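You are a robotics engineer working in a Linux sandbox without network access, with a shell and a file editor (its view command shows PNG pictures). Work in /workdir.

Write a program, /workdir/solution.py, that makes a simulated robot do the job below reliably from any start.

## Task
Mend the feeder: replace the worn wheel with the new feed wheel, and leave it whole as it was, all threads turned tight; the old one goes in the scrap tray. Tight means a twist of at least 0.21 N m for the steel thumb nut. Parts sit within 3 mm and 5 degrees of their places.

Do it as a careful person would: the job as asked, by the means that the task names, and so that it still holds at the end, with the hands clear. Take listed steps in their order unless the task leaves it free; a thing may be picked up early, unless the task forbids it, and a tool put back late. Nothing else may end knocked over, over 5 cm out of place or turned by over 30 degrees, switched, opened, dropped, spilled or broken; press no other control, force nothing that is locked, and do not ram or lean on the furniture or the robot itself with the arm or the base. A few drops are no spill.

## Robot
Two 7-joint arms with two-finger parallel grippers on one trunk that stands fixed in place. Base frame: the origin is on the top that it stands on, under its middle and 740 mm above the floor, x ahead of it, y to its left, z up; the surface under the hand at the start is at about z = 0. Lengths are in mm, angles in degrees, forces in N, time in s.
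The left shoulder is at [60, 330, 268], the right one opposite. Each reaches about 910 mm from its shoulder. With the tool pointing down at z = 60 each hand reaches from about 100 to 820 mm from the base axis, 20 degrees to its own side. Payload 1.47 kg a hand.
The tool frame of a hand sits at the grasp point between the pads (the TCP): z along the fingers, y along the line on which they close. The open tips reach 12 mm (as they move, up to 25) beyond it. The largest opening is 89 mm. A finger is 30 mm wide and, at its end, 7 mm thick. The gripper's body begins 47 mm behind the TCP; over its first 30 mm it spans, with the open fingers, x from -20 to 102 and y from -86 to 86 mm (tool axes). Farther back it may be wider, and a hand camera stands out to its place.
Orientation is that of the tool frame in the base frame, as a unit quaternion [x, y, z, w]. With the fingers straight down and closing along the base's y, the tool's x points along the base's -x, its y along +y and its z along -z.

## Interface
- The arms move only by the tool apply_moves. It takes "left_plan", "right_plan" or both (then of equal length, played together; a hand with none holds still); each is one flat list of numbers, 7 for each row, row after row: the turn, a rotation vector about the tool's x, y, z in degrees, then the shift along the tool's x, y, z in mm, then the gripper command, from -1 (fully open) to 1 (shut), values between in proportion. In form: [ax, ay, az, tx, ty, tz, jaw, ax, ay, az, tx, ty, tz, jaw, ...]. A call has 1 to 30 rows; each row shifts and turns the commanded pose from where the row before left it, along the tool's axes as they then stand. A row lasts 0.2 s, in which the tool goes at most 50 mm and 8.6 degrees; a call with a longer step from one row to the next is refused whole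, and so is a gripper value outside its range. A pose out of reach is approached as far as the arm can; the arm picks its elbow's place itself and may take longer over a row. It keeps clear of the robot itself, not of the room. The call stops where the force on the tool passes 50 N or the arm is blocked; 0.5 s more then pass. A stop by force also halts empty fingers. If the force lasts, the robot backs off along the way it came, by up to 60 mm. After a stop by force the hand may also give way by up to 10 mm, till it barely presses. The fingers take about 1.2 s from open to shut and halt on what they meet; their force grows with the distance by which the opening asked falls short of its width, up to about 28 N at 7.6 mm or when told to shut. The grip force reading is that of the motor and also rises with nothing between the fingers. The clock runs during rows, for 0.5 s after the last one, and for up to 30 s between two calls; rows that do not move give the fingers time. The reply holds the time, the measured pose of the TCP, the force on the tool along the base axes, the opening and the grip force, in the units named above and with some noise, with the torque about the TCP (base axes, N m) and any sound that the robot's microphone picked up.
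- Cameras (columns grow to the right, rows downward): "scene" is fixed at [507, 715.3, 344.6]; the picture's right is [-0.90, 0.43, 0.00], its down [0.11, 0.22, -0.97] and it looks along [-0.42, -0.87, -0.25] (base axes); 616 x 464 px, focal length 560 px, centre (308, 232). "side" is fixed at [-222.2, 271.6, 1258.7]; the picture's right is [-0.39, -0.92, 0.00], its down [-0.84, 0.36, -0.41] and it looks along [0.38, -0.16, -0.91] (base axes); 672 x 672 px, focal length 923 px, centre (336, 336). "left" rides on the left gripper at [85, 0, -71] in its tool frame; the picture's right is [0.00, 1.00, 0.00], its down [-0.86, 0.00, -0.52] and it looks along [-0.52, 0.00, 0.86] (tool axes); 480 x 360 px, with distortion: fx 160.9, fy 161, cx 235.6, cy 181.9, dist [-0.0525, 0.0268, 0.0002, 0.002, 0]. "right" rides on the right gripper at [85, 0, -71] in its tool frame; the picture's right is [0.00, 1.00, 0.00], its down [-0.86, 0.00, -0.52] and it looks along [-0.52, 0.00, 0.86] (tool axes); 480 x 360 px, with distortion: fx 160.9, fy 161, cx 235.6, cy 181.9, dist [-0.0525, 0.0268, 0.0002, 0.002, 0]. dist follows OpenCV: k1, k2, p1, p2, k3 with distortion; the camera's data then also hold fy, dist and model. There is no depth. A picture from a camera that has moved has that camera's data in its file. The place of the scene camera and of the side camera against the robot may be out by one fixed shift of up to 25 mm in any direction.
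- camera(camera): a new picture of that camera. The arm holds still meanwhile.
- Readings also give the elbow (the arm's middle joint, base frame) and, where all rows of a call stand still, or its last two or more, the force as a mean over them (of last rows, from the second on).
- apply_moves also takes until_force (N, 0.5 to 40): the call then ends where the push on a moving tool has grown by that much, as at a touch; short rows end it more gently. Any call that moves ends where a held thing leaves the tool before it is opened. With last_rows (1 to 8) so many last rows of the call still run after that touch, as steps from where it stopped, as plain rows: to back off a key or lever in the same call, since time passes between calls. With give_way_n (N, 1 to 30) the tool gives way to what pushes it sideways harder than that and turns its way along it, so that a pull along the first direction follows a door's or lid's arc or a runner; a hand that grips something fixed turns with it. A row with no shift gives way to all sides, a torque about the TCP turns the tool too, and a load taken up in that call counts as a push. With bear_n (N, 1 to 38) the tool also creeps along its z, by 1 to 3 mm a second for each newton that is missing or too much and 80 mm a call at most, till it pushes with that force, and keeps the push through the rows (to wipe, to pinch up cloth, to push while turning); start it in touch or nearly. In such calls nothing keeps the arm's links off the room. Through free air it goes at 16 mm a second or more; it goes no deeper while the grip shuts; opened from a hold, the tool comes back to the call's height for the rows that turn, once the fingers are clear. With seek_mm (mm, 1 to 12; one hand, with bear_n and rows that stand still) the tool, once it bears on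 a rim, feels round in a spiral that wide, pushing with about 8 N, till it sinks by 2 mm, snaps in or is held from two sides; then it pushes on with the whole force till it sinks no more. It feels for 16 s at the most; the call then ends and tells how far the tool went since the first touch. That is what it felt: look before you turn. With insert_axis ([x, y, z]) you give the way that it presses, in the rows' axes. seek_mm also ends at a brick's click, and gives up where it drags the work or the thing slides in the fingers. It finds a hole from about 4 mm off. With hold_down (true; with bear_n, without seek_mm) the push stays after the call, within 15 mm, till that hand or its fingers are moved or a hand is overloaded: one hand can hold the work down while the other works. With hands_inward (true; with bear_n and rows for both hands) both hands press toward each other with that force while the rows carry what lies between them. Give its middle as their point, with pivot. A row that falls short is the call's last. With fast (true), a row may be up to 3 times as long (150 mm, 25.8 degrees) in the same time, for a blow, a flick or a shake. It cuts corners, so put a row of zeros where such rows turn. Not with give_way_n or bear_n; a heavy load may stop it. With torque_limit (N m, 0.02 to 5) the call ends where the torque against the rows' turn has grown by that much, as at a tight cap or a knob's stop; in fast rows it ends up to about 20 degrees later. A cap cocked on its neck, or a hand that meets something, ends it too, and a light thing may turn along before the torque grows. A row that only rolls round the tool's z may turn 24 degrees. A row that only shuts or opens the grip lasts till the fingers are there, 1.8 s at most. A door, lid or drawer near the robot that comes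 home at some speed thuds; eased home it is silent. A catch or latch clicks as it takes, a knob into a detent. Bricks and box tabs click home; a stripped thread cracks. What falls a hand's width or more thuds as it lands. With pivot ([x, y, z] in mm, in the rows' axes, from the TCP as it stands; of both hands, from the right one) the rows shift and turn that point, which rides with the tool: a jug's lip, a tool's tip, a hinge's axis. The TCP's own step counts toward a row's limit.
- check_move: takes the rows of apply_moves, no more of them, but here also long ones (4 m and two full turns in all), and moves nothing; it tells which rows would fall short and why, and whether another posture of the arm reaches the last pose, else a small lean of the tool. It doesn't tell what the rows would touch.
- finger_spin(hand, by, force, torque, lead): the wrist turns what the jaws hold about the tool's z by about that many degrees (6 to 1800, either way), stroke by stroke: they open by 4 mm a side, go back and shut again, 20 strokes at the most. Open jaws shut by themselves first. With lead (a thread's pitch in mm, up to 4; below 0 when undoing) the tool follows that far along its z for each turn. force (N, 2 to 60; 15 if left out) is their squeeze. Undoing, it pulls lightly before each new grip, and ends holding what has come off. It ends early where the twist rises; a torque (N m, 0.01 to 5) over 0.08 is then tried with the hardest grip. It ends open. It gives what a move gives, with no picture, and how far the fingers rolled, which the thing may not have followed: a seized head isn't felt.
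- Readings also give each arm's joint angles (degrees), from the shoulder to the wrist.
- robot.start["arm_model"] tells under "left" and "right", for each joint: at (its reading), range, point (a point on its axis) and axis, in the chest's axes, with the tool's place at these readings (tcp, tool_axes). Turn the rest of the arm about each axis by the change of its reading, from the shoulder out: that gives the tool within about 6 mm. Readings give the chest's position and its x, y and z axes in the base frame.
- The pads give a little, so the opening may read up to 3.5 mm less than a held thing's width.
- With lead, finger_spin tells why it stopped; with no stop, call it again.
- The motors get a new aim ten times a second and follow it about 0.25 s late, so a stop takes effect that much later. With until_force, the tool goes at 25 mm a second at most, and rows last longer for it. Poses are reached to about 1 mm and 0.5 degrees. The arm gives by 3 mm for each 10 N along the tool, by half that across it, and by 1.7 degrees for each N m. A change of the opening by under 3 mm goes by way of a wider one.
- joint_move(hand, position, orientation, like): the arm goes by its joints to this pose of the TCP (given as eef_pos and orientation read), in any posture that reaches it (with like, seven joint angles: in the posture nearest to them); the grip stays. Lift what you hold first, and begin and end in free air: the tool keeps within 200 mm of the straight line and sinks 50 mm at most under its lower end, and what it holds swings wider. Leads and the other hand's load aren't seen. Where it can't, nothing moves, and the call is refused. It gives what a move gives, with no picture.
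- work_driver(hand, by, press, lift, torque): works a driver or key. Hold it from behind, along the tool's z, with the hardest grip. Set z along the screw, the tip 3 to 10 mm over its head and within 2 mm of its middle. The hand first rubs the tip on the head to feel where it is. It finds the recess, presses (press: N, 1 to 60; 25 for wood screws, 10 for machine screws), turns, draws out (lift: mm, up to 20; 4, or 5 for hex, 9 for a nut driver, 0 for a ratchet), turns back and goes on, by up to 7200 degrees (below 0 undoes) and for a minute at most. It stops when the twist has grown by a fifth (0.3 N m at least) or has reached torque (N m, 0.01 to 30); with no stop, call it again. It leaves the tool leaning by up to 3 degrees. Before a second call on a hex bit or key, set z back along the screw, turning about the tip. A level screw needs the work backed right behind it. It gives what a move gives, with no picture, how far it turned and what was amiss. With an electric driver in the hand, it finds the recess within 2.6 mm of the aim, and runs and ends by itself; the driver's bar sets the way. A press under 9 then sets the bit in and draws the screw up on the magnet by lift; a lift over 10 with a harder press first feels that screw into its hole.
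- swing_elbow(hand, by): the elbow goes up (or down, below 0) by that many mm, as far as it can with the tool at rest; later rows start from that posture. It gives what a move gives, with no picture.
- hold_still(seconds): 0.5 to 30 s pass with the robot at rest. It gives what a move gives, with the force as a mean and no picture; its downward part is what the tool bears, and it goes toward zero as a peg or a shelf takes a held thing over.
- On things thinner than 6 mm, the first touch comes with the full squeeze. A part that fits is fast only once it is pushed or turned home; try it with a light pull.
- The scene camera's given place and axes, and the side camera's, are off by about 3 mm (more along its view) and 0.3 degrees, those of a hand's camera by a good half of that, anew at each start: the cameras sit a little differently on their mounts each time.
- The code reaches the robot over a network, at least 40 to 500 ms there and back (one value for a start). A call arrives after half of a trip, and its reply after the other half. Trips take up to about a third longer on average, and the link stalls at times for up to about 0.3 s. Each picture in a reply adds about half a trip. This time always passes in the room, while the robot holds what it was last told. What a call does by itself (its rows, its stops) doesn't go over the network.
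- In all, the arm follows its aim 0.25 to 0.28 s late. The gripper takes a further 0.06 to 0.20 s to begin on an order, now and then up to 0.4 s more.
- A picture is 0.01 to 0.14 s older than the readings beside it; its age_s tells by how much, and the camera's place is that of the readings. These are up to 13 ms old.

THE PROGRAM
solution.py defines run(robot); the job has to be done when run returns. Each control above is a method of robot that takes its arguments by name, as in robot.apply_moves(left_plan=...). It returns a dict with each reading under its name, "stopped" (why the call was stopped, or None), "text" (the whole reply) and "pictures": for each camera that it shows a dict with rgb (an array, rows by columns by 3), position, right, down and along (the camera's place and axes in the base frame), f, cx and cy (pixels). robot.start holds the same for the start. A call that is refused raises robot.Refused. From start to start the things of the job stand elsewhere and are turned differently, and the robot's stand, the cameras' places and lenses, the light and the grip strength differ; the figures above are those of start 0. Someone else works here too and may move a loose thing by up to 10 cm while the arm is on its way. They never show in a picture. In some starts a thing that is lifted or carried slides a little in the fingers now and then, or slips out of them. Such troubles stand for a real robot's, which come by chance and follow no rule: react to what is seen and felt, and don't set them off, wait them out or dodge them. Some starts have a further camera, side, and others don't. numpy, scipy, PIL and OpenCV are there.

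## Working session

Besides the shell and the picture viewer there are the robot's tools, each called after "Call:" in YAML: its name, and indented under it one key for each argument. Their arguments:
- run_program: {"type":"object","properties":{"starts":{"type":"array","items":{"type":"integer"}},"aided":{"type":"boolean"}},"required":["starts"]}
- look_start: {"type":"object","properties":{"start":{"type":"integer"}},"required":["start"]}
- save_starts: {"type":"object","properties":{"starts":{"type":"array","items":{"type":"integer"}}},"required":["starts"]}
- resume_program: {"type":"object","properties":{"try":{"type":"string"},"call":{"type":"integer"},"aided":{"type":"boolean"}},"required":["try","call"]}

Start 0 reads:
time_s: 0.0
left_eef_pos: [313.1, 234.9, 376.1]
left_orientation: [-0.001, 1.0, 0.0, 0.0]
left_wrist_force: [0.0, -0.7, -1.4]
left_wrist_torque: [0.0, -0.01, -0.01]
left_gripper_width: 89.0
left_grasp_force: 0.1
left_joint angles: [64.3, -45.8, -25.2, 125.3, -17.9, 97.2, -136.2]
left_elbow: [-1.0, 499.2, 506.3]
right_eef_pos: [389.1, -43.3, 315.9]
right_orientation: [0.0, 1.0, 0.0, 0.0]
right_wrist_force: [-0.1, 0.8, -0.4]
right_wrist_torque: [-0.01, 0.04, -0.02]
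right_gripper_width: 88.6
right_grasp_force: 0.0
right_joint angles: [37.0, -8.4, 3.7, 111.6, 0.6, 76.8, -139.5]
right_elbow: [65.1, -323.0, 566.7]
chest position: [0.1, 0.1, 268.0]
chest axes: [[1.0, 0.0004, 0.0], [-0.0004, 1.0, 0.0], [0.0, 0.0, 1.0]]
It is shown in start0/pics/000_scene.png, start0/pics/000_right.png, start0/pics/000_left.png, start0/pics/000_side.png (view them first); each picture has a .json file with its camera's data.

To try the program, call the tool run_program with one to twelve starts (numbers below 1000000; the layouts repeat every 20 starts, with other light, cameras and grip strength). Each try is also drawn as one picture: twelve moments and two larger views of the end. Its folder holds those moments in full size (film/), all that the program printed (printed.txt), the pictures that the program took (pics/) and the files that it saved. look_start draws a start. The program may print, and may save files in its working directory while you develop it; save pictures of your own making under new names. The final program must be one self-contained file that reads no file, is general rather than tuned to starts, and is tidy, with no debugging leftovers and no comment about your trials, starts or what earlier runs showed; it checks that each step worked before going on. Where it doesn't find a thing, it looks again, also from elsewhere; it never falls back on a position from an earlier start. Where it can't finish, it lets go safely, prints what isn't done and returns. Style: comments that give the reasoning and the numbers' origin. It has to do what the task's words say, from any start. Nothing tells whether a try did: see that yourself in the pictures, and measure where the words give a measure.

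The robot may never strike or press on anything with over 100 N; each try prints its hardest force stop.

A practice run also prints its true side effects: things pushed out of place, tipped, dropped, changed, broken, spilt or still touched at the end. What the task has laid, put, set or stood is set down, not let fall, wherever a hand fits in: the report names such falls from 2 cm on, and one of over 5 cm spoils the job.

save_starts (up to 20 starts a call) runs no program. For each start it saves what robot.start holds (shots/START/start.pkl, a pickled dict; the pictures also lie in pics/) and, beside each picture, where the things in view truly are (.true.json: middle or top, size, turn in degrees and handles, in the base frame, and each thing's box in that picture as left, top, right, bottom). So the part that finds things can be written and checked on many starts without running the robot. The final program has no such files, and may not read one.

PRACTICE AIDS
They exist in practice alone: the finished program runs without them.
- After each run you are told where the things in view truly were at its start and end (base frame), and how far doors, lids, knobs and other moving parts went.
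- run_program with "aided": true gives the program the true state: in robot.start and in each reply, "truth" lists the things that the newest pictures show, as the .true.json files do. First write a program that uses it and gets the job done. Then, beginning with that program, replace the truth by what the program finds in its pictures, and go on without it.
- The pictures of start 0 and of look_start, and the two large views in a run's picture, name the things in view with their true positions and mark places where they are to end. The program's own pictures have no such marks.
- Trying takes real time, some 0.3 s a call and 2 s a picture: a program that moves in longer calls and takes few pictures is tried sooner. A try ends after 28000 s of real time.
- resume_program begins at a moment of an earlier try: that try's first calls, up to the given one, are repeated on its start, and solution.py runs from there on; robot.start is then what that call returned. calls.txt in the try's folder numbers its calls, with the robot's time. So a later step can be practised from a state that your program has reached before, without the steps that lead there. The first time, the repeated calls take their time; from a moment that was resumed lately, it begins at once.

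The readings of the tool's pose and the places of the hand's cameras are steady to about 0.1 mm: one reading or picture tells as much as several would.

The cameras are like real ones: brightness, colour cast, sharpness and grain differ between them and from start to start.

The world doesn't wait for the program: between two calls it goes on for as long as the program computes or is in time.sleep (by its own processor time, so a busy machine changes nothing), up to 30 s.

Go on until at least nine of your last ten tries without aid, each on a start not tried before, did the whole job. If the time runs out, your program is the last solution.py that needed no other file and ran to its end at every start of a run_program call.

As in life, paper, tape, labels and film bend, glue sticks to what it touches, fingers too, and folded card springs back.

```bash
cd /workdir; ls -laR . | head -50; cat start0/pics/*.json; nproc; free -g; python3 -c "import cv2, numpy, scipy; print(cv2.__version__, numpy.__version__, scipy.__version__)"
```

```text
.:
total 16
drwxr-xr-x  4 agent agent 4096 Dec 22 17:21 .
drwxr-xr-x 22 root  root  4096 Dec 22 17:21 ..
drwxr-xr-x  2 agent agent 4096 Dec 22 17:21 pics
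drwxr-xr-x  3 agent agent 4096 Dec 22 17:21 start0

./pics:
total 8
drwxr-xr-x 2 agent agent 4096 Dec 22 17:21 .
drwxr-xr-x 4 agent agent 4096 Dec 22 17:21 ..

./start0:
total 12
drwxr-xr-x 3 agent agent 4096 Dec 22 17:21 .
drwxr-xr-x 4 agent agent 4096 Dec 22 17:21 ..
drwxr-xr-x 2 agent agent 4096 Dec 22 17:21 pics

./start0/pics:
total 1456
drwxr-xr-x 2 agent agent   4096 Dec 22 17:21 .
drwxr-xr-x 3 agent agent   4096 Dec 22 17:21 ..
-rw-r--r-- 1 agent agent    270 Jan  1  1970 000_left.json
-rw-r--r-- 1 agent agent 222909 Jan  1  1970 000_left.png
-rw-r--r-- 1 agent agent    271 Jan  1  1970 000_right.json
-rw-r--r-- 1 agent agent 220983 Jan  1  1970 000_right.png
-rw-r--r-- 1 agent agent    195 Jan  1  1970 000_scene.json
-rw-r--r-- 1 agent agent 433394 Jan  1  1970 000_scene.png
-rw-r--r-- 1 agent agent    197 Jan  1  1970 000_side.json
-rw-r--r-- 1 agent agent 582205 Jan  1  1970 000_side.png
{"position": [228.4, 235.3, 446.1], "right": [0.0008, 1.0, -0.0005], "down": [0.8553, -0.0005, 0.5181], "along": [0.5181, -0.0008, -0.8553], "f": 160.9, "cx": 235.6, "cy": 181.9, "fy": 161.0, "dist": [-0.0525, 0.0268, 0.0002, 0.002, 0], "model": "radial", "age_s": 0.13}{"position": [304.1, -43.8, 386.1], "right": [0.0006, 1.0, -0.0003], "down": [0.8552, -0.0004, 0.5182], "along": [0.5182, -0.0005, -0.8552], "f": 160.9, "cx": 235.6, "cy": 181.9, "fy": 161.0, "dist": [-0.0525, 0.0268, 0.0002, 0.002, 0], "model": "radial", "age_s": 0.125}{"position": [507.0, 715.3, 344.6], "right": [-0.9013, 0.4333, 0.0], "down": [0.1062, 0.2209, -0.9695], "along": [-0.4201, -0.8738, -0.2451], "f": 560.5, "cx": 308.0, "cy": 232.0, "age_s": 0.107}{"position": [-222.2, 271.6, 1258.7], "right": [-0.3939, -0.9191, 0.0], "down": [-0.8363, 0.3584, -0.415], "along": [0.3814, -0.1635, -0.9098], "f": 923.2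, "cx": 336.0, "cy": 336.0, "age_s": 0.125}2
               total        used        free      shared  buff/cache   available
Mem:               3           0           3           0           0           3
Swap:              0           0           0
4.12.0 2.3.5 1.16.1
```

View /workdir/start0/pics/000_scene.png

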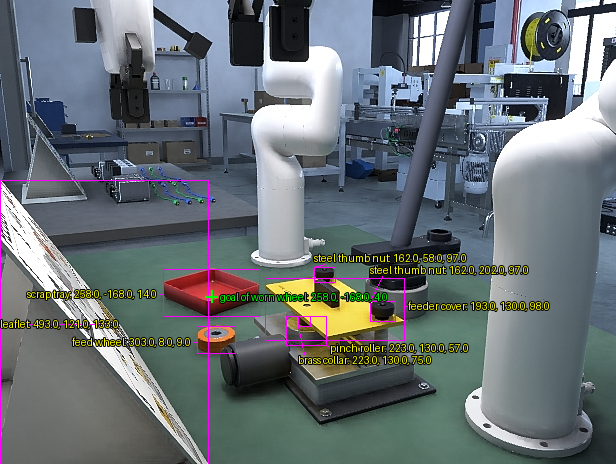

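View /workdir/start0/pics/000_right.png

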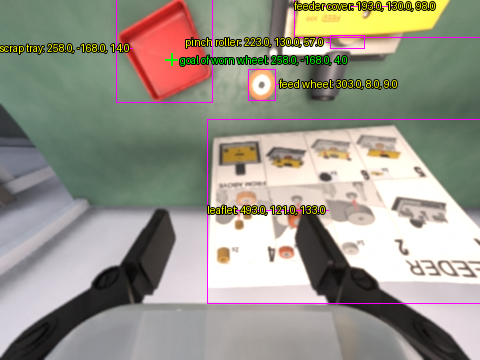

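View /workdir/start0/pics/000_left.png

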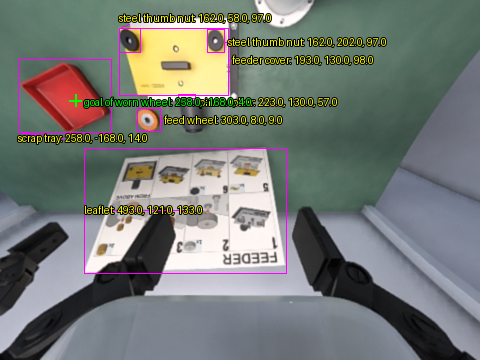

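View /workdir/start0/pics/000_side.png

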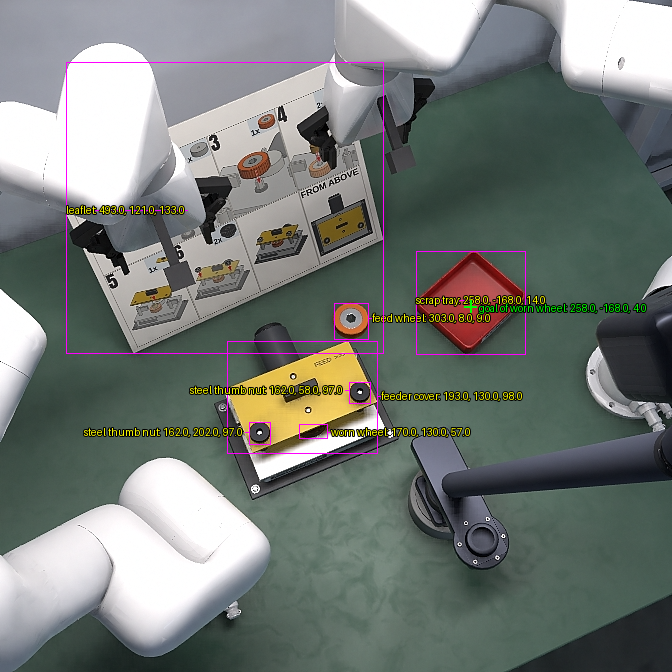

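Call:
save_starts:
  starts: [0,1,2,3,4,5,6,7,8,9,10,11,12,13,14,15,16,17,18,19]

```text
shots/0: start.pkl, pics/000_scene.true.json, pics/000_right.true.json, pics/000_left.true.json, pics/000_side.true.json
shots/1: start.pkl, pics/000_scene.true.json, pics/000_right.true.json, pics/000_left.true.json, pics/000_side.true.json
shots/2: start.pkl, pics/000_scene.true.json, pics/000_right.true.json, pics/000_left.true.json, pics/000_side.true.json
shots/3: start.pkl, pics/000_scene.true.json, pics/000_right.true.json, pics/000_left.true.json, pics/000_side.true.json
shots/4: start.pkl, pics/000_scene.true.json, pics/000_right.true.json, pics/000_left.true.json, pics/000_side.true.json
shots/5: start.pkl, pics/000_scene.true.json, pics/000_right.true.json, pics/000_left.true.json, pics/000_side.true.json
shots/6: start.pkl, pics/000_scene.true.json, pics/000_right.true.json, pics/000_left.true.json, pics/000_side.true.json
shots/7: start.pkl, pics/000_scene.true.json, pics/000_right.true.json, pics/000_left.true.json, pics/000_side.true.json
shots/8: start.pkl, pics/000_scene.true.json, pics/000_right.true.json, pics/000_left.true.json, pics/000_side.true.json
shots/9: start.pkl, pics/000_scene.true.json, pics/000_right.true.json, pics/000_left.true.json, pics/000_side.true.json
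shots/10: start.pkl, pics/000_scene.true.json, pics/000_right.true.json, pics/000_left.true.json, pics/000_side.true.json
shots/11: start.pkl, pics/000_scene.true.json, pics/000_right.true.json, pics/000_left.true.json, pics/000_side.true.json
shots/12: start.pkl, pics/000_scene.true.json, pics/000_right.true.json, pics/000_left.true.json, pics/000_side.true.json
shots/13: start.pkl, pics/000_scene.true.json, pics/000_right.true.json, pics/000_left.true.json, pics/000_side.true.json
shots/14: start.pkl, pics/000_scene.true.json, pics/000_right.true.json, pics/000_left.true.json, pics/000_side.true.json
shots/15: start.pkl, pics/000_scene.true.json, pics/000_right.true.json, pics/000_left.true.json, pics/000_side.true.json
shots/16: start.pkl, pics/000_scene.true.json, pics/000_right.true.json, pics/000_left.true.json, pics/000_side.true.json
shots/17: start.pkl, pics/000_scene.true.json, pics/000_right.true.json, pics/000_left.true.json, pics/000_side.true.json
shots/18: start.pkl, pics/000_scene.true.json, pics/000_right.true.json, pics/000_left.true.json, pics/000_side.true.json
shots/19: start.pkl, pics/000_scene.true.json, pics/000_right.true.json, pics/000_left.true.json, pics/000_side.true.json
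```

```bash
cd /workdir; ls -R shots/0; for f in shots/0/pics/*.true.json; do echo $f; cat $f; echo; done; python3 -c "
import pickle
s=pickle.load(open('shots/0/start.pkl','rb'))
for k,v in s.items():
    if k=='pictures':
        for c,p in v.items(): print(c,{a:(b if a!='rgb' else b.shape) for a,b in p.items()})
    else: print(k,repr(v))
"
```

```text
shots/0:
pics
start.pkl

shots/0/pics:
000_left.json
000_left.png
000_left.true.json
000_right.json
000_right.png
000_right.true.json
000_scene.json
000_scene.png
000_scene.true.json
000_side.json
000_side.png
000_side.true.json
shots/0/pics/000_left.true.json
{"time_s": 0.0, "things": [{"name": "feeder cover", "centre": [193.0, 130.0, 98.0], "size": [180.0, 98.0, 27.0], "yaw": -90.0, "tilt": 0, "foot_top_z": [84.0, 111.0], "box": [119, 28, 228, 95]}, {"name": "feed wheel", "centre": [303.0, 8.0, 9.0], "size": [52.0, 52.0, 18.0], "yaw": -126.0, "tilt": 0, "foot_top_z": [0.0, 18.0], "box": [137, 108, 160, 131]}, {"name": "pinch roller", "centre": [223.0, 130.0, 57.0], "size": [52.0, 52.0, 18.0], "yaw": -90.0, "tilt": 0, "foot_top_z": [48.0, 66.0], "box": [178, 94, 195, 98]}, {"name": "brass collar", "centre": [223.0, 130.0, 75.0], "size": [22.0, 22.0, 17.0], "yaw": -90.0, "tilt": 0, "foot_top_z": [66.0, 83.0]}, {"name": "steel thumb nut", "centre": [162.0, 202.0, 97.0], "size": [28.0, 28.0, 16.0], "yaw": -90.0, "tilt": 0, "foot_top_z": [89.0, 105.0], "box": [207, 29, 224, 52]}, {"name": "steel thumb nut", "centre": [162.0, 58.0, 97.0], "size": [28.0, 28.0, 16.0], "yaw": -90.0, "tilt": 0, "foot_top_z": [89.0, 105.0], "box": [119, 28, 140, 52]}, {"name": "worn wheel", "centre": [170.0, 130.0, 57.0], "size": [52.0, 52.0, 18.0], "yaw": -90.0, "tilt": 0, "foot_top_z": [48.0, 66.0]}, {"name": "scrap tray", "top": [258.0, -168.0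, 4.0], "size": [124.0, 104.0], "yaw": -69.0}, {"name": "leaflet", "centre": [493.0, 121.0, 133.0], "size": [420.0, 193.0, 265.0], "yaw": -86.0, "tilt": 0, "foot_top_z": [0.0, 265.0], "box": [84, 148, 286, 273]}, {"name": "scrap tray", "centre": [258.0, -168.0, 14.0], "size": [130.0, 110.0, 28.0], "yaw": -69.0, "tilt": 0, "foot_top_z": [0.0, 28.0], "box": [18, 59, 111, 132]}]}
shots/0/pics/000_right.true.json
{"time_s": 0.0, "things": [{"name": "feeder cover", "centre": [193.0, 130.0, 98.0], "size": [180.0, 98.0, 27.0], "yaw": -90.0, "tilt": 0, "foot_top_z": [84.0, 111.0], "box": [294, -65, 492, 37]}, {"name": "feed wheel", "centre": [303.0, 8.0, 9.0], "size": [52.0, 52.0, 18.0], "yaw": -126.0, "tilt": 0, "foot_top_z": [0.0, 18.0], "box": [248, 69, 275, 100]}, {"name": "pinch roller", "centre": [223.0, 130.0, 57.0], "size": [52.0, 52.0, 18.0], "yaw": -90.0, "tilt": 0, "foot_top_z": [48.0, 66.0], "box": [330, 35, 364, 48]}, {"name": "brass collar", "centre": [223.0, 130.0, 75.0], "size": [22.0, 22.0, 17.0], "yaw": -90.0, "tilt": 0, "foot_top_z": [66.0, 83.0]}, {"name": "steel thumb nut", "centre": [162.0, 202.0, 97.0], "size": [28.0, 28.0, 16.0], "yaw": -90.0, "tilt": 0, "foot_top_z": [89.0, 105.0]}, {"name": "steel thumb nut", "centre": [162.0, 58.0, 97.0], "size": [28.0, 28.0, 16.0], "yaw": -90.0, "tilt": 0, "foot_top_z": [89.0, 105.0]}, {"name": "worn wheel", "centre": [170.0, 130.0, 57.0], "size": [52.0, 52.0, 18.0], "yaw": -90.0, "tilt": 0, "foot_top_z": [48.0, 66.0]}, {"name": "scrap tray", "top": [258.0, -168.0, 4.0], "size": [124.0, 104.0], "yaw": -69.0}, {"name": "leaflet", "centre": [493.0, 121.0, 133.0], "size": [420.0, 193.0, 265.0], "yaw": -86.0, "tilt": 0, "foot_top_z": [0.0, 265.0], "box": [207, 119, 547, 303]}, {"name": "scrap tray", "centre": [258.0, -168.0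, 14.0], "size": [130.0, 110.0, 28.0], "yaw": -69.0, "tilt": 0, "foot_top_z": [0.0, 28.0], "box": [116, -5, 212, 102]}]}
shots/0/pics/000_scene.true.json
{"time_s": 0.0, "things": [{"name": "feeder cover", "centre": [193.0, 130.0, 98.0], "size": [180.0, 98.0, 27.0], "yaw": -90.0, "tilt": 0, "foot_top_z": [84.0, 111.0], "box": [265, 278, 404, 340]}, {"name": "feed wheel", "centre": [303.0, 8.0, 9.0], "size": [52.0, 52.0, 18.0], "yaw": -126.0, "tilt": 0, "foot_top_z": [0.0, 18.0], "box": [197, 326, 235, 353]}, {"name": "pinch roller", "centre": [223.0, 130.0, 57.0], "size": [52.0, 52.0, 18.0], "yaw": -90.0, "tilt": 0, "foot_top_z": [48.0, 66.0], "box": [286, 316, 326, 345]}, {"name": "brass collar", "centre": [223.0, 130.0, 75.0], "size": [22.0, 22.0, 17.0], "yaw": -90.0, "tilt": 0, "foot_top_z": [66.0, 83.0], "box": [298, 316, 310, 326]}, {"name": "steel thumb nut", "centre": [162.0, 202.0, 97.0], "size": [28.0, 28.0, 16.0], "yaw": -90.0, "tilt": 0, "foot_top_z": [89.0, 105.0], "box": [370, 301, 395, 321]}, {"name": "steel thumb nut", "centre": [162.0, 58.0, 97.0], "size": [28.0, 28.0, 16.0], "yaw": -90.0, "tilt": 0, "foot_top_z": [89.0, 105.0], "box": [314, 267, 335, 282]}, {"name": "worn wheel", "centre": [170.0, 130.0, 57.0], "size": [52.0, 52.0, 18.0], "yaw": -90.0, "tilt": 0, "foot_top_z": [48.0, 66.0]}, {"name": "scrap tray", "top": [258.0, -168.0, 4.0], "size": [124.0, 104.0], "yaw": -69.0}, {"name": "leaflet", "centre": [493.0, 121.0, 133.0], "size": [420.0, 193.0, 265.0], "yaw": -86.0, "tilt": 0, "foot_top_z": [0.0, 265.0], "box": [0, 180, 208, 464]}, {"name": "scrap tray", "centre": [258.0, -168.0, 14.0], "size": [130.0, 110.0, 28.0], "yaw": -69.0, "tilt": 0, "foot_top_z": [0.0, 28.0], "box": [163, 269, 259, 316]}]}
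shots/0/pics/000_side.true.json
{"time_s": 0.0, "things": [{"name": "feeder cover", "centre": [193.0, 130.0, 98.0], "size": [180.0, 98.0, 27.0], "yaw": -90.0, "tilt": 0, "foot_top_z": [84.0, 111.0], "box": [227, 341, 377, 453]}, {"name": "feed wheel", "centre": [303.0, 8.0, 9.0], "size": [52.0, 52.0, 18.0], "yaw": -126.0, "tilt": 0, "foot_top_z": [0.0, 18.0], "box": [334, 303, 368, 339]}, {"name": "pinch roller", "centre": [223.0, 130.0, 57.0], "size": [52.0, 52.0, 18.0], "yaw": -90.0, "tilt": 0, "foot_top_z": [48.0, 66.0]}, {"name": "brass collar", "centre": [223.0, 130.0, 75.0], "size": [22.0, 22.0, 17.0], "yaw": -90.0, "tilt": 0, "foot_top_z": [66.0, 83.0]}, {"name": "steel thumb nut", "centre": [162.0, 202.0, 97.0], "size": [28.0, 28.0, 16.0], "yaw": -90.0, "tilt": 0, "foot_top_z": [89.0, 105.0], "box": [249, 422, 270, 444]}, {"name": "steel thumb nut", "centre": [162.0, 58.0, 97.0], "size": [28.0, 28.0, 16.0], "yaw": -90.0, "tilt": 0, "foot_top_z": [89.0, 105.0], "box": [349, 382, 370, 403]}, {"name": "worn wheel", "centre": [170.0, 130.0, 57.0], "size": [52.0, 52.0, 18.0], "yaw": -90.0, "tilt": 0, "foot_top_z": [48.0, 66.0], "box": [299, 424, 327, 438]}, {"name": "scrap tray", "top": [258.0, -168.0, 4.0], "size": [124.0, 104.0], "yaw": -69.0}, {"name": "leaflet", "centre": [493.0, 121.0, 133.0], "size": [420.0, 193.0, 265.0], "yaw": -86.0, "tilt": 0, "foot_top_z": [0.0, 265.0], "box": [66, 62, 383, 353]}, {"name": "scrap tray", "centre": [258.0, -168.0, 14.0], "size": [130.0, 110.0, 28.0], "yaw": -69.0, "tilt": 0, "foot_top_z": [0.0, 28.0], "box": [416, 251, 525, 354]}]}
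stopped None
text 'time_s: 0.0\nleft_eef_pos: [313.1, 234.9, 376.1]\nleft_orientation: [-0.001, 1.0, 0.0, 0.0]\nleft_wrist_force: [0.0, -0.7, -1.4]\nleft_wrist_torque: [0.0, -0.01, -0.01]\nleft_gripper_width: 89.0\nleft_grasp_force: 0.1\nleft_joint angles: [64.3, -45.8, -25.2, 125.3, -17.9, 97.2, -136.2]\nleft_elbow: [-1.0, 499.2, 506.3]\nright_eef_pos: [389.1, -43.3, 315.9]\nright_orientation: [0.0, 1.0, 0.0, 0.0]\nright_wrist_force: [-0.1, 0.8, -0.4]\nright_wrist_torque: [-0.01, 0.04, -0.02]\nright_gripper_width: 88.6\nright_grasp_force: 0.0\nright_joint angles: [37.0, -8.4, 3.7, 111.6, 0.6, 76.8, -139.5]\nright_elbow: [65.1, -323.0, 566.7]\nchest position: [0.1, 0.1, 268.0]\nchest axes: [[1.0, 0.0004, 0.0], [-0.0004, 1.0, 0.0], [0.0, 0.0, 1.0]]'
time_s 0.0
left_eef_pos [313.1, 234.9, 376.1]
left_orientation [-0.001, 1.0, 0.0, 0.0]
left_wrist_force [0.0, -0.7, -1.4]
left_wrist_torque [0.0, -0.01, -0.01]
left_gripper_width 89.0
left_grasp_force 0.1
left_joint angles [64.3, -45.8, -25.2, 125.3, -17.9, 97.2, -136.2]
left_elbow [-1.0, 499.2, 506.3]
right_eef_pos [389.1, -43.3, 315.9]
right_orientation [0.0, 1.0, 0.0, 0.0]
right_wrist_force [-0.1, 0.8, -0.4]
right_wrist_torque [-0.01, 0.04, -0.02]
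right_gripper_width 88.6
right_grasp_force 0.0
right_joint angles [37.0, -8.4, 3.7, 111.6, 0.6, 76.8, -139.5]
right_elbow [65.1, -323.0, 566.7]
chest position [0.1, 0.1, 268.0]
chest axes [[1.0, 0.0004, 0.0], [-0.0004, 1.0, 0.0], [0.0, 0.0, 1.0]]
scene {'position': array([507. , 715.3, 344.6]), 'right': array([-0.9013,  0.4333,  0.    ]), 'down': array([ 0.1062,  0.2209, -0.9695]), 'along': array([-0.4201, -0.8738, -0.2451]), 'f': 560.5, 'cx': 308.0, 'cy': 232.0, 'age_s': 0.107, 'rgb': (464, 616, 3)}
right {'position': array([304.1, -43.8, 386.1]), 'right': array([ 6.e-04,  1.e+00, -3.e-04]), 'down': array([ 8.552e-01, -4.000e-04,  5.182e-01]), 'along': array([ 5.182e-01, -5.000e-04, -8.552e-01]), 'f': 160.9, 'cx': 235.6, 'cy': 181.9, 'fy': 161.0, 'dist': array([-0.0525,  0.0268,  0.0002,  0.002 ,  0.    ]), 'model': 'radial', 'age_s': 0.125, 'rgb': (360, 480, 3)}
left {'position': array([228.4, 235.3, 446.1]), 'right': array([ 8.e-04,  1.e+00, -5.e-04]), 'down': array([ 8.553e-01, -5.000e-04,  5.181e-01]), 'along': array([ 5.181e-01, -8.000e-04, -8.553e-01]), 'f': 160.9, 'cx': 235.6, 'cy': 181.9, 'fy': 161.0, 'dist': array([-0.0525,  0.0268,  0.0002,  0.002 ,  0.    ]), 'model': 'radial', 'age_s': 0.13, 'rgb': (360, 480, 3)}
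side {'position': array([-222.2,  271.6, 1258.7]), 'right': array([-0.3939, -0.9191,  0.    ]), 'down': array([-0.8363,  0.3584, -0.415 ]), 'along': array([ 0.3814, -0.1635, -0.9098]), 'f': 923.2, 'cx': 336.0, 'cy': 336.0, 'age_s': 0.125, 'rgb': (672, 672, 3)}
arm_model {'left': {'at': [64.29, -45.77, -25.19, 125.29, -17.91, 97.25, -136.18], 'range': [[-175.0, 175.0], [-116.0, 118.0], [-175.0, 175.0], [-3.0, 181.0], [-175.0, 175.0], [-95.0, 178.0], [-175.0, 175.0]], 'point': [[60.0, 330.0, 0.0], [60.0, 330.0, 0.0], [-31.1, 519.2, 204.4], [3.4, 499.0, 238.5], [258.5, 287.5, 354.9], [258.5, 287.5, 354.9], [313.3, 234.9, 257.9]], 'axis': [[0.0, 0.0, -1.0], [0.901, 0.4338, 0.0], [0.3109, -0.6456, -0.6976], [0.6865, 0.6601, -0.3049], [-0.7161, 0.6865, -0.1262], [0.692, 0.7219, 0.0001], [-0.0001, 0.0, 1.0]], 'slides': [False, False, False, False, False, False, False], 'tcp': [313.3, 234.9, 108.1], 'tool_axes': [[-1.0, -0.0005, -0.0001], [-0.0005, 1.0, 0.0], [0.0001, 0.0, -1.0]]}, 'right': {'at': [37.01, -8.39, 3.72, 111.58, 0.56, 76.79, -139.46], 'range': [[-175.0, 175.0], [-116.0, 118.0], [-175.0, 175.0], [-3.0, 181.0], [-175.0, 175.0], [-95.0, 178.0], [-175.0, 175.0]], 'point': [[60.0, -330.0, 0.0], [60.0, -330.0, 0.0], [25.9, -355.7, 289.9], [65.2, -321.8, 297.5], [331.5, -92.9, 294.7], [331.5, -92.9, 294.7], [389.2, -43.4, 197.7]], 'axis': [[0.0, 0.0, 1.0], [-0.602, 0.7985, 0.0], [-0.1165, -0.0878, 0.9893], [-0.652, 0.7582, -0.0095], [0.7396, 0.6331, -0.2285], [-0.6503, 0.7597, 0.0], [0.0, 0.0001, -1.0]], 'slides': [False, False, False, False, False, False, False], 'tcp': [389.2, -43.4, 47.9], 'tool_axes': [[-1.0, -0.0004, 0.0], [-0.0004, 1.0, 0.0001], [0.0, 0.0001, -1.0]]}}
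```

```bash
cd /workdir; cat > tab.py <<'E'
import json,glob,pickle,numpy as np
for s in range(20):
    st=pickle.load(open(f'shots/{s}/start.pkl','rb'))
    print('== start',s,'L',st['left_eef_pos'],st['left_orientation'],'R',st['right_eef_pos'],st['right_orientation'],'chest',st['chest position'],st['chest axes'][0])
    cams=[k for k in ('scene','side','left','right') if k in st or k in st.get('pictures',{})]
    P=st.get('pictures',st)
    for c in cams:
        if c in('scene','side'): print('   ',c,P[c]['position'],P[c]['along'],P[c]['f'],P[c]['rgb'].shape)
    print('   ',P['left']['f'],P['left']['rgb'].shape, P['left'].get('dist'))
    seen={}
    for f in glob.glob(f'shots/{s}/pics/*.true.json'):
        for t in json.load(open(f))['things']:
            if 'centre' in t: seen[(t['name'],tuple(t['centre']))]=t
    for k in sorted(seen): t=seen[k]; print('      ',t['name'],t['centre'],t['size'],t['yaw'])
E
python3 tab.py; python3 -c "
import pickle
s=pickle.load(open('shots/0/start.pkl','rb'));print(s.keys())"
```

```text
== start 0 L [313.1, 234.9, 376.1] [-0.001, 1.0, 0.0, 0.0] R [389.1, -43.3, 315.9] [0.0, 1.0, 0.0, 0.0] chest [0.1, 0.1, 268.0] [1.0, 0.0004, 0.0]
    scene [507.  715.3 344.6] [-0.4201 -0.8738 -0.2451] 560.5 (464, 616, 3)
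    side [-222.2  271.6 1258.7] [ 0.3814 -0.1635 -0.9098] 923.2 (672, 672, 3)
    160.9 (360, 480, 3) [-0.0525  0.0268  0.0002  0.002   0.    ]
       brass collar [223.0, 130.0, 75.0] [22.0, 22.0, 17.0] -90.0
       feed wheel [303.0, 8.0, 9.0] [52.0, 52.0, 18.0] -126.0
       feeder cover [193.0, 130.0, 98.0] [180.0, 98.0, 27.0] -90.0
       leaflet [493.0, 121.0, 133.0] [420.0, 193.0, 265.0] -86.0
       pinch roller [223.0, 130.0, 57.0] [52.0, 52.0, 18.0] -90.0
       scrap tray [258.0, -168.0, 14.0] [130.0, 110.0, 28.0] -69.0
       steel thumb nut [162.0, 58.0, 97.0] [28.0, 28.0, 16.0] -90.0
       steel thumb nut [162.0, 202.0, 97.0] [28.0, 28.0, 16.0] -90.0
       worn wheel [170.0, 130.0, 57.0] [52.0, 52.0, 18.0] -90.0
== start 1 L [436.4, 486.6, 369.5] [0.0, 1.0, 0.0, 0.0] R [462.0, -22.0, 338.3] [0.0, 1.0, 0.0, 0.0] chest [-0.0, 0.0, 267.9] [1.0, 0.0, 0.0]
    scene [  220.9 -1038.8   438.5] [ 0.0628  0.9691 -0.2386] 637.4 (464, 616, 3)
    side [  14.9   44.6 1038.2] [ 0.3317  0.1106 -0.9369] 775.0 (672, 672, 3)
    160.9 (360, 480, 3) [-0.0525  0.0268  0.0002  0.002   0.    ]
       feed wheel [161.0, 31.0, 9.0] [52.0, 52.0, 18.0] -168.0
       feeder cover [293.0, 180.0, 98.0] [180.0, 98.0, 27.0] -90.0
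       leaflet [539.0, 251.0, 133.0] [420.0, 193.0, 265.0] -81.0
       pinch roller [323.0, 180.0, 57.0] [52.0, 52.0, 18.0] -90.0
       scrap tray [401.0, -95.0, 14.0] [130.0, 110.0, 28.0] -76.0
       steel thumb nut [262.0, 108.0, 97.0] [28.0, 28.0, 16.0] -90.0
       steel thumb nut [262.0, 252.0, 97.0] [28.0, 28.0, 16.0] -90.0
       worn wheel [270.0, 180.0, 57.0] [52.0, 52.0, 18.0] -90.0
== start 2 L [438.2, 392.0, 309.8] [0.0, 1.0, 0.0, 0.0] R [462.7, 5.9, 319.4] [0.0, 1.0, 0.0, 0.0] chest [-0.0, -0.1, 268.0] [1.0, 0.0004, 0.0]
    scene [ 265.9 -707.5  533.1] [-0.221   0.8582 -0.4633] 561.2 (464, 616, 3)
    side [-110.   -23.6 1017.4] [ 0.2909  0.0911 -0.9524] 601.1 (672, 672, 3)
    160.9 (360, 480, 3) [-0.0525  0.0268  0.0002  0.002   0.    ]
       feed wheel [151.0, -26.0, 9.0] [52.0, 52.0, 18.0] 170.0
       feeder cover [193.0, 130.0, 98.0] [180.0, 98.0, 27.0] -90.0
       leaflet [456.0, 86.0, 133.0] [420.0, 193.0, 265.0] -74.0
       pinch roller [223.0, 130.0, 57.0] [52.0, 52.0, 18.0] -90.0
       steel thumb nut [162.0, 58.0, 97.0] [28.0, 28.0, 16.0] -90.0
       steel thumb nut [162.0, 202.0, 97.0] [28.0, 28.0, 16.0] -90.0
       worn wheel [170.0, 130.0, 57.0] [52.0, 52.0, 18.0] -90.0
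== start 3 L [438.2, 499.5, 375.0] [0.0, 1.0, 0.0, 0.0] R [433.7, -330.1, 357.0] [0.0, 1.0, 0.0, 0.0] chest [0.0, 0.1, 268.0] [1.0, 0.0, 0.0]
    scene [  428.1 -1155.9   510.9] [-0.2323  0.926  -0.2975] 637.4 (464, 616, 3)
    side [-165.  -378.8  981.2] [ 0.3294  0.5156 -0.791 ] 658.8 (672, 672, 3)
    160.9 (360, 480, 3) [-0.0525  0.0268  0.0002  0.002   0.    ]
       feed wheel [136.0, -68.0, 9.0] [52.0, 52.0, 18.0] 161.0
       feeder cover [143.0, 130.0, 98.0] [180.0, 98.0, 27.0] -90.0
       pinch roller [173.0, 130.0, 57.0] [52.0, 52.0, 18.0] -90.0
       scrap tray [178.0, -239.0, 14.0] [130.0, 110.0, 28.0] -87.0
       steel thumb nut [112.0, 58.0, 97.0] [28.0, 28.0, 16.0] -90.0
       steel thumb nut [112.0, 202.0, 97.0] [28.0, 28.0, 16.0] -90.0
       worn wheel [120.0, 130.0, 57.0] [52.0, 52.0, 18.0] -90.0
== start 4 L [349.3, 303.8, 376.2] [0.0, 1.0, 0.0, 0.0] R [532.3, -33.9, 292.0] [0.0, 1.0, 0.0, 0.0] chest [-0.2, 0.0, 268.1] [1.0, 0.0, 0.0]
    scene [-672.5 -476.9  397.8] [ 0.8469  0.496  -0.1917] 637.4 (464, 616, 3)
    side [ 51.7 170.9 924.6] [ 0.3011 -0.139  -0.9434] 755.8 (672, 672, 3)
    160.9 (360, 480, 3) [-0.0525  0.0268  0.0002  0.002   0.    ]
       brass collar [270.0, 130.0, 75.0] [22.0, 22.0, 17.0] -90.0
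       feed wheel [134.0, 77.0, 9.0] [52.0, 52.0, 18.0] 125.0
       feeder cover [293.0, 130.0, 98.0] [180.0, 98.0, 27.0] -90.0
       leaflet [525.0, 117.0, 133.0] [420.0, 193.0, 265.0] -107.0
       pinch roller [323.0, 130.0, 57.0] [52.0, 52.0, 18.0] -90.0
       scrap tray [271.0, -101.0, 14.0] [130.0, 110.0, 28.0] -82.0
       steel thumb nut [262.0, 58.0, 97.0] [28.0, 28.0, 16.0] -90.0
       steel thumb nut [262.0, 202.0, 97.0] [28.0, 28.0, 16.0] -90.0
       worn wheel [270.0, 130.0, 57.0] [52.0, 52.0, 18.0] -90.0
== start 5 L [395.5, 348.9, 300.3] [0.0, 1.0, 0.0, 0.001] R [380.4, -93.0, 320.9] [0.0, 1.0, 0.0, 0.0] chest [-0.0, -0.1, 268.0] [1.0, 0.0004, 0.0]
    scene [  225.5 -1047.3   445.2] [ 0.0392  0.9663 -0.2546] 637.4 (464, 616, 3)
    side [  31.  -106.3  945.4] [ 0.2622  0.1308 -0.9561] 900.8 (672, 672, 3)
    160.9 (360, 480, 3) [-0.0525  0.0268  0.0002  0.002   0.    ]
       feed wheel [155.0, 8.0, 9.0] [52.0, 52.0, 18.0] 61.0
       feeder cover [293.0, 130.0, 98.0] [180.0, 98.0, 27.0] -90.0
       leaflet [553.0, 225.0, 133.0] [420.0, 193.0, 265.0] -75.0
       pinch roller [323.0, 130.0, 57.0] [52.0, 52.0, 18.0] -90.0
       scrap tray [321.0, -140.0, 14.0] [130.0, 110.0, 28.0] -164.0
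       steel thumb nut [262.0, 58.0, 97.0] [28.0, 28.0, 16.0] -90.0
       steel thumb nut [262.0, 202.0, 97.0] [28.0, 28.0, 16.0] -90.0
       worn wheel [270.0, 130.0, 57.0] [52.0, 52.0, 18.0] -90.0
== start 6 L [440.6, 496.7, 340.5] [0.0, 1.0, 0.0, 0.0] R [319.0, 31.5, 367.8] [0.0, 1.0, 0.0, 0.0] chest [-0.1, -0.2, 267.9] [1.0, 0.0, 0.0]
    scene [ 346.3 -698.1  433.9] [-0.1649  0.9159 -0.3659] 535.7 (464, 616, 3)
    side [ -14.6  190.1 1064.7] [ 0.1819 -0.1308 -0.9746] 750.5 (672, 672, 3)
    160.9 (360, 480, 3) [-0.0525  0.0268  0.0002  0.002   0.    ]
       feed wheel [77.0, 218.0, 9.0] [52.0, 52.0, 18.0] -60.0
       feeder cover [243.0, 180.0, 98.0] [180.0, 98.0, 27.0] -90.0
       leaflet [524.0, 127.0, 133.0] [420.0, 193.0, 265.0] -91.0
       pinch roller [273.0, 180.0, 57.0] [52.0, 52.0, 18.0] -90.0
       scrap tray [180.0, -135.0, 14.0] [130.0, 110.0, 28.0] -47.0
       steel thumb nut [212.0, 108.0, 97.0] [28.0, 28.0, 16.0] -90.0
       steel thumb nut [212.0, 252.0, 97.0] [28.0, 28.0, 16.0] -90.0
       worn wheel [220.0, 180.0, 57.0] [52.0, 52.0, 18.0] -90.0
== start 7 L [351.7, 172.6, 342.3] [-0.001, 1.0, 0.0, 0.001] R [383.8, -75.2, 292.2] [-0.002, 1.0, -0.001, 0.0] chest [0.1, 0.0, 268.0] [1.0, 0.0004, 0.0]
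    scene [  450.4 -1056.1   375.7] [-0.1954  0.9623 -0.1893] 637.4 (464, 616, 3)
    side [-41.7 130.6 939.4] [ 0.3623 -0.0804 -0.9286] 913.8 (672, 672, 3)
    160.9 (360, 480, 3) [-0.0525  0.0268  0.0002  0.002   0.    ]
       feed wheel [141.0, 39.0, 9.0] [52.0, 52.0, 18.0] -130.0
       feeder cover [293.0, 80.0, 98.0] [180.0, 98.0, 27.0] -90.0
       leaflet [533.0, 129.0, 133.0] [420.0, 193.0, 265.0] -92.0
       pinch roller [323.0, 80.0, 57.0] [52.0, 52.0, 18.0] -90.0
       scrap tray [356.0, -127.0, 14.0] [130.0, 110.0, 28.0] -93.0
       steel thumb nut [262.0, 8.0, 97.0] [28.0, 28.0, 16.0] -90.0
       steel thumb nut [262.0, 152.0, 97.0] [28.0, 28.0, 16.0] -90.0
       worn wheel [270.0, 80.0, 57.0] [52.0, 52.0, 18.0] -90.0
== start 8 L [357.6, 159.5, 365.8] [0.0, 1.0, 0.0, 0.0] R [383.7, -78.2, 364.0] [0.0, 1.0, 0.0, 0.0] chest [-0.3, -0.2, 268.2] [1.0, 0.0004, 0.0]
    scene [  282.2 -1098.5   396. ] [ 0.0106  0.9812 -0.1929] 637.4 (464, 616, 3)
    side [-65.5 145.1 918.7] [ 0.3817 -0.2705 -0.8838] 763.0 (672, 672, 3)
    160.9 (360, 480, 3) [-0.0525  0.0268  0.0002  0.002   0.    ]
       feed wheel [183.0, 1.0, 9.0] [52.0, 52.0, 18.0] -23.0
       feeder cover [343.0, 80.0, 98.0] [180.0, 98.0, 27.0] -90.0
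       leaflet [595.0, 55.0, 133.0] [420.0, 193.0, 265.0] -83.0
       pinch roller [373.0, 80.0, 57.0] [52.0, 52.0, 18.0] -90.0
       scrap tray [178.0, -112.0, 14.0] [130.0, 110.0, 28.0] 179.0
       steel thumb nut [312.0, 8.0, 97.0] [28.0, 28.0, 16.0] -90.0
       steel thumb nut [312.0, 152.0, 97.0] [28.0, 28.0, 16.0] -90.0
       worn wheel [320.0, 80.0, 57.0] [52.0, 52.0, 18.0] -90.0
== start 9 L [351.3, 536.0, 373.8] [0.0, 1.0, 0.0, 0.0] R [462.7, 4.4, 359.2] [0.0, 1.0, 0.0, 0.0] chest [0.1, 0.2, 268.1] [1.0, 0.0, 0.0]
    scene [  88.5 1006.9  359. ] [ 0.2893 -0.9426 -0.1666] 637.4 (464, 616, 3)
    side [  -8.9  169.8 1023.1] [ 0.3093 -0.105  -0.9452] 858.1 (672, 672, 3)
    160.9 (360, 480, 3) [-0.0525  0.0268  0.0002  0.002   0.    ]
       feed wheel [238.0, 79.0, 9.0] [52.0, 52.0, 18.0] 87.0
       feeder cover [293.0, 230.0, 98.0] [180.0, 98.0, 27.0] -90.0
       leaflet [535.0, 146.0, 133.0] [420.0, 193.0, 265.0] -101.0
       pinch roller [323.0, 230.0, 57.0] [52.0, 52.0, 18.0] -90.0
       steel thumb nut [262.0, 158.0, 97.0] [28.0, 28.0, 16.0] -90.0
       steel thumb nut [262.0, 302.0, 97.0] [28.0, 28.0, 16.0] -90.0
       worn wheel [270.0, 230.0, 57.0] [52.0, 52.0, 18.0] -90.0
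== start 10 L [424.0, 480.5, 291.4] [0.0, 1.0, 0.0, 0.0] R [462.9, 2.1, 295.2] [0.0, 1.0, 0.0, 0.0] chest [0.1, -0.0, 267.9] [1.0, 0.0, 0.0]
    scene [-354.5 -506.   394.1] [ 0.6538  0.6978 -0.2926] 595.3 (464, 616, 3)
    side [-111.4 -106.1 1350.6] [ 0.236   0.1173 -0.9647] 923.2 (672, 672, 3)
    160.9 (360, 480, 3) [-0.0525  0.0268  0.0002  0.002   0.    ]
       brass collar [270.0, 180.0, 75.0] [22.0, 22.0, 17.0] -90.0
       feed wheel [282.0, -15.0, 9.0] [52.0, 52.0, 18.0] 134.0
       feeder cover [293.0, 180.0, 98.0] [180.0, 98.0, 27.0] -90.0
       leaflet [533.0, 237.0, 133.0] [420.0, 193.0, 265.0] -86.0
       pinch roller [323.0, 180.0, 57.0] [52.0, 52.0, 18.0] -90.0
       steel thumb nut [262.0, 108.0, 97.0] [28.0, 28.0, 16.0] -90.0
       steel thumb nut [262.0, 252.0, 97.0] [28.0, 28.0, 16.0] -90.0
       worn wheel [270.0, 180.0, 57.0] [52.0, 52.0, 18.0] -90.0
== start 11 L [342.5, 189.8, 365.2] [0.0, 1.0, 0.0, 0.0] R [379.7, -96.1, 308.3] [0.0, 1.0, 0.0, 0.0] chest [-0.0, -0.1, 268.0] [1.0, 0.0004, 0.0]
    scene [  335.4 -1094.9   377. ] [-0.0476  0.9818 -0.1839] 637.4 (464, 616, 3)
    side [  4.6 -91.5 892.5] [ 0.3656  0.0896 -0.9264] 899.7 (672, 672, 3)
    160.9 (360, 480, 3) [-0.0525  0.0268  0.0002  0.002   0.    ]
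       feed wheel [116.0, -38.0, 9.0] [52.0, 52.0, 18.0] 42.0
       feeder cover [343.0, 80.0, 98.0] [180.0, 98.0, 27.0] -90.0
       leaflet [596.0, -81.0, 133.0] [420.0, 193.0, 265.0] -97.0
       pinch roller [373.0, 80.0, 57.0] [52.0, 52.0, 18.0] -90.0
       scrap tray [325.0, -136.0, 14.0] [130.0, 110.0, 28.0] 166.0
       steel thumb nut [312.0, 8.0, 97.0] [28.0, 28.0, 16.0] -90.0
       steel thumb nut [312.0, 152.0, 97.0] [28.0, 28.0, 16.0] -90.0
       worn wheel [320.0, 80.0, 57.0] [52.0, 52.0, 18.0] -90.0
== start 12 L [387.6, 489.4, 378.2] [0.0, 1.0, 0.0, 0.0] R [462.7, -11.6, 311.9] [0.0, 1.0, 0.0, 0.0] chest [0.1, 0.1, 268.0] [1.0, 0.0, 0.0]
    scene [  461.3 -1461.4   551. ] [-0.1346  0.9576 -0.2547] 637.4 (464, 616, 3)
    side [ -42.7   42.9 1041.7] [ 0.3009 -0.02   -0.9534] 872.5 (672, 672, 3)
    160.9 (360, 480, 3) [-0.0525  0.0268  0.0002  0.002   0.    ]
       feed wheel [236.0, -18.0, 9.0] [52.0, 52.0, 18.0] 19.0
       feeder cover [243.0, 180.0, 98.0] [180.0, 98.0, 27.0] -90.0
       leaflet [562.0, 158.0, 133.0] [420.0, 193.0, 265.0] -89.0
       pinch roller [273.0, 180.0, 57.0] [52.0, 52.0, 18.0] -90.0
       scrap tray [253.0, -194.0, 14.0] [130.0, 110.0, 28.0] -68.0
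       steel thumb nut [212.0, 108.0, 97.0] [28.0, 28.0, 16.0] -90.0
       steel thumb nut [212.0, 252.0, 97.0] [28.0, 28.0, 16.0] -90.0
       worn wheel [220.0, 180.0, 57.0] [52.0, 52.0, 18.0] -90.0
== start 13 L [392.6, 346.0, 393.3] [-0.001, 1.0, 0.0, 0.0] R [549.7, -330.3, 357.1] [0.001, 1.0, 0.0, 0.001] chest [0.1, -0.1, 268.0] [1.0, 0.0, 0.0]
    scene [ 383.7 -889.4  379. ] [-0.2146  0.9458 -0.2438] 637.4 (464, 616, 3)
    side [-162.2 -509.6  886.6] [ 0.3121  0.6158 -0.7235] 738.9 (672, 672, 3)
    160.9 (360, 480, 3) [-0.0525  0.0268  0.0002  0.002   0.    ]
       feed wheel [58.0, 237.0, 9.0] [52.0, 52.0, 18.0] -20.0
       feeder cover [193.0, 130.0, 98.0] [180.0, 98.0, 27.0] -90.0
       leaflet [425.0, 129.0, 133.0] [420.0, 193.0, 265.0] -94.0
       pinch roller [223.0, 130.0, 57.0] [52.0, 52.0, 18.0] -90.0
       steel thumb nut [162.0, 58.0, 97.0] [28.0, 28.0, 16.0] -90.0
       steel thumb nut [162.0, 202.0, 97.0] [28.0, 28.0, 16.0] -90.0
       worn wheel [170.0, 130.0, 57.0] [52.0, 52.0, 18.0] -90.0
== start 14 L [372.9, 521.0, 316.7] [0.0, 1.0, 0.0, 0.0] R [388.6, 47.3, 308.6] [0.0, 1.0, 0.0, 0.0] chest [-0.0, 0.4, 268.0] [1.0, 0.0004, 0.0]
    scene [-76.9 923.  437.6] [ 0.4222 -0.8618 -0.281 ] 637.4 (464, 616, 3)
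    side [-93.8 126.3 954.2] [ 0.3765  0.0239 -0.9261] 923.2 (672, 672, 3)
    160.9 (360, 480, 3) [-0.0525  0.0268  0.0002  0.002   0.    ]
       feed wheel [395.0, 3.0, 9.0] [52.0, 52.0, 18.0] -62.0
       feeder cover [293.0, 230.0, 98.0] [180.0, 98.0, 27.0] -90.0
       leaflet [531.0, 273.0, 133.0] [420.0, 193.0, 265.0] -88.0
       scrap tray [250.0, -53.0, 14.0] [130.0, 110.0, 28.0] -97.0
       steel thumb nut [262.0, 158.0, 97.0] [28.0, 28.0, 16.0] -90.0
       steel thumb nut [262.0, 302.0, 97.0] [28.0, 28.0, 16.0] -90.0
       worn wheel [270.0, 230.0, 57.0] [52.0, 52.0, 18.0] -90.0
== start 15 L [508.2, 412.5, 297.1] [0.0, 1.0, 0.0, 0.0] R [388.6, -47.8, 302.9] [0.0, 1.0, 0.0, 0.0] chest [0.0, 0.2, 268.0] [1.0, 0.0004, 0.0]
    scene [ 303.5 -716.9  551.9] [-0.0761  0.8646 -0.4967] 527.0 (464, 616, 3)
    side [ -39.3   98.2 1033.8] [ 0.2674 -0.0706 -0.961 ] 923.2 (672, 672, 3)
    160.9 (360, 480, 3) [-0.0525  0.0268  0.0002  0.002   0.    ]
       feed wheel [324.0, -79.0, 9.0] [52.0, 52.0, 18.0] -161.0
       feeder cover [293.0, 130.0, 98.0] [180.0, 98.0, 27.0] -90.0
       leaflet [519.0, 61.0, 133.0] [420.0, 193.0, 265.0] -105.0
       pinch roller [323.0, 130.0, 57.0] [52.0, 52.0, 18.0] -90.0
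       scrap tray [189.0, -177.0, 14.0] [130.0, 110.0, 28.0] 35.0
       steel thumb nut [262.0, 58.0, 97.0] [28.0, 28.0, 16.0] -90.0
       steel thumb nut [262.0, 202.0, 97.0] [28.0, 28.0, 16.0] -90.0
       worn wheel [270.0, 130.0, 57.0] [52.0, 52.0, 18.0] -90.0
== start 16 L [400.2, 354.0, 325.1] [-0.001, 1.0, 0.001, 0.001] R [390.2, -31.6, 329.5] [0.0, 1.0, 0.0, 0.0] chest [0.0, 0.1, 267.9] [1.0, 0.0004, 0.0]
    scene [ 629.7 -589.5  383.1] [-0.4853  0.8154 -0.3157] 525.1 (464, 616, 3)
    side [ 52.3 123.4 952.8] [ 0.2375 -0.0794 -0.9681] 769.1 (672, 672, 3)
    160.9 (360, 480, 3) [-0.0525  0.0268  0.0002  0.002   0.    ]
       feed wheel [190.0, 53.0, 9.0] [52.0, 52.0, 18.0] 98.0
       feeder cover [343.0, 180.0, 98.0] [180.0, 98.0, 27.0] -90.0
       leaflet [583.0, 133.0, 133.0] [420.0, 193.0, 265.0] -91.0
       pinch roller [373.0, 180.0, 57.0] [52.0, 52.0, 18.0] -90.0
       scrap tray [296.0, -136.0, 14.0] [130.0, 110.0, 28.0] -95.0
       steel thumb nut [312.0, 108.0, 97.0] [28.0, 28.0, 16.0] -90.0
       steel thumb nut [312.0, 252.0, 97.0] [28.0, 28.0, 16.0] -90.0
       worn wheel [320.0, 180.0, 57.0] [52.0, 52.0, 18.0] -90.0
== start 17 L [361.4, 289.1, 349.3] [0.0, 1.0, 0.0, 0.0] R [461.8, -31.4, 313.1] [0.0, 1.0, 0.0, 0.0] chest [0.0, 0.0, 268.1] [1.0, 0.0, 0.0]
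    scene [-420.4 -382.   511. ] [ 0.7634  0.5053 -0.4024] 608.8 (464, 616, 3)
    side [  38.6  -53.1 1029.4] [ 0.2172  0.1524 -0.9642] 644.8 (672, 672, 3)
    160.9 (360, 480, 3) [-0.0525  0.0268  0.0002  0.002   0.    ]
       brass collar [320.0, 130.0, 75.0] [22.0, 22.0, 17.0] -90.0
       feed wheel [173.0, 125.0, 9.0] [52.0, 52.0, 18.0] -156.0
       feeder cover [343.0, 130.0, 98.0] [180.0, 98.0, 27.0] -90.0
       leaflet [613.0, 191.0, 133.0] [420.0, 193.0, 265.0] -98.0
       pinch roller [373.0, 130.0, 57.0] [52.0, 52.0, 18.0] -90.0
       scrap tray [148.0, -72.0, 14.0] [130.0, 110.0, 28.0] -163.0
       steel thumb nut [312.0, 58.0, 97.0] [28.0, 28.0, 16.0] -90.0
       steel thumb nut [312.0, 202.0, 97.0] [28.0, 28.0, 16.0] -90.0
       worn wheel [320.0, 130.0, 57.0] [52.0, 52.0, 18.0] -90.0
== start 18 L [373.7, 272.3, 295.4] [0.0, 1.0, 0.0, 0.0] R [391.6, 3.3, 384.3] [0.0, 1.0, 0.0, 0.0] chest [0.1, 0.1, 267.9] [1.0, 0.0, 0.0]
    scene [ 93.1 791.  471.5] [ 0.374  -0.8569 -0.3548] 637.4 (464, 616, 3)
    side [-12.9 -31.4 989.5] [ 0.2911  0.1155 -0.9497] 740.3 (672, 672, 3)
    160.9 (360, 480, 3) [-0.0525  0.0268  0.0002  0.002   0.    ]
       feed wheel [326.0, 12.0, 9.0] [52.0, 52.0, 18.0] 127.0
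       feeder cover [343.0, 180.0, 98.0] [180.0, 98.0, 27.0] -90.0
       leaflet [576.0, 100.0, 133.0] [420.0, 193.0, 265.0] -108.0
       steel thumb nut [312.0, 108.0, 97.0] [28.0, 28.0, 16.0] -90.0
       steel thumb nut [312.0, 252.0, 97.0] [28.0, 28.0, 16.0] -90.0
       worn wheel [320.0, 180.0, 57.0] [52.0, 52.0, 18.0] -90.0
== start 19 L [393.3, 507.3, 299.8] [0.0, 1.0, 0.0, 0.0] R [463.0, 5.2, 302.1] [0.0, 1.0, 0.0, 0.0] chest [0.1, 0.1, 267.9] [1.0, 0.0, 0.0]
    scene [-667.2 -611.5  472.7] [ 0.7429  0.6214 -0.2489] 637.4 (464, 616, 3)
    side [-82.9 108.3 997.3] [ 0.3554 -0.0671 -0.9323] 881.6 (672, 672, 3)
    160.9 (360, 480, 3) [-0.0525  0.0268  0.0002  0.002   0.    ]
       brass collar [220.0, 180.0, 75.0] [22.0, 22.0, 17.0] -90.0
       feed wheel [162.0, -11.0, 9.0] [52.0, 52.0, 18.0] 81.0
       feeder cover [243.0, 180.0, 98.0] [180.0, 98.0, 27.0] -90.0
       leaflet [493.0, 49.0, 133.0] [420.0, 193.0, 265.0] -104.0
       pinch roller [273.0, 180.0, 57.0] [52.0, 52.0, 18.0] -90.0
       scrap tray [263.0, -133.0, 14.0] [130.0, 110.0, 28.0] -101.0
       steel thumb nut [212.0, 108.0, 97.0] [28.0, 28.0, 16.0] -90.0
       steel thumb nut [212.0, 252.0, 97.0] [28.0, 28.0, 16.0] -90.0
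       worn wheel [220.0, 180.0, 57.0] [52.0, 52.0, 18.0] -90.0
dict_keys(['stopped', 'text', 'time_s', 'left_eef_pos', 'left_orientation', 'left_wrist_force', 'left_wrist_torque', 'left_gripper_width', 'left_grasp_force', 'left_joint angles', 'left_elbow', 'right_eef_pos', 'right_orientation', 'right_wrist_force', 'right_wrist_torque', 'right_gripper_width', 'right_grasp_force', 'right_joint angles', 'right_elbow', 'chest position', 'chest axes', 'pictures', 'arm_model'])
```

```bash
cd /workdir; mkdir -p v; python3 -c "
import cv2
im=cv2.imread('shots/0/pics/000_side.png')
c=im[50:370,50:400]
cv2.imwrite('v/a.png',cv2.resize(c,None,fx=3.5,fy=3.5,interpolation=cv2.INTER_CUBIC))
im=cv2.imread('shots/0/pics/000_scene.png')
c=im[240:440,150:450]
cv2.imwrite('v/b.png',cv2.resize(c,None,fx=4,fy=4,interpolation=cv2.INTER_CUBIC))
"
```

```text
(no output)
```

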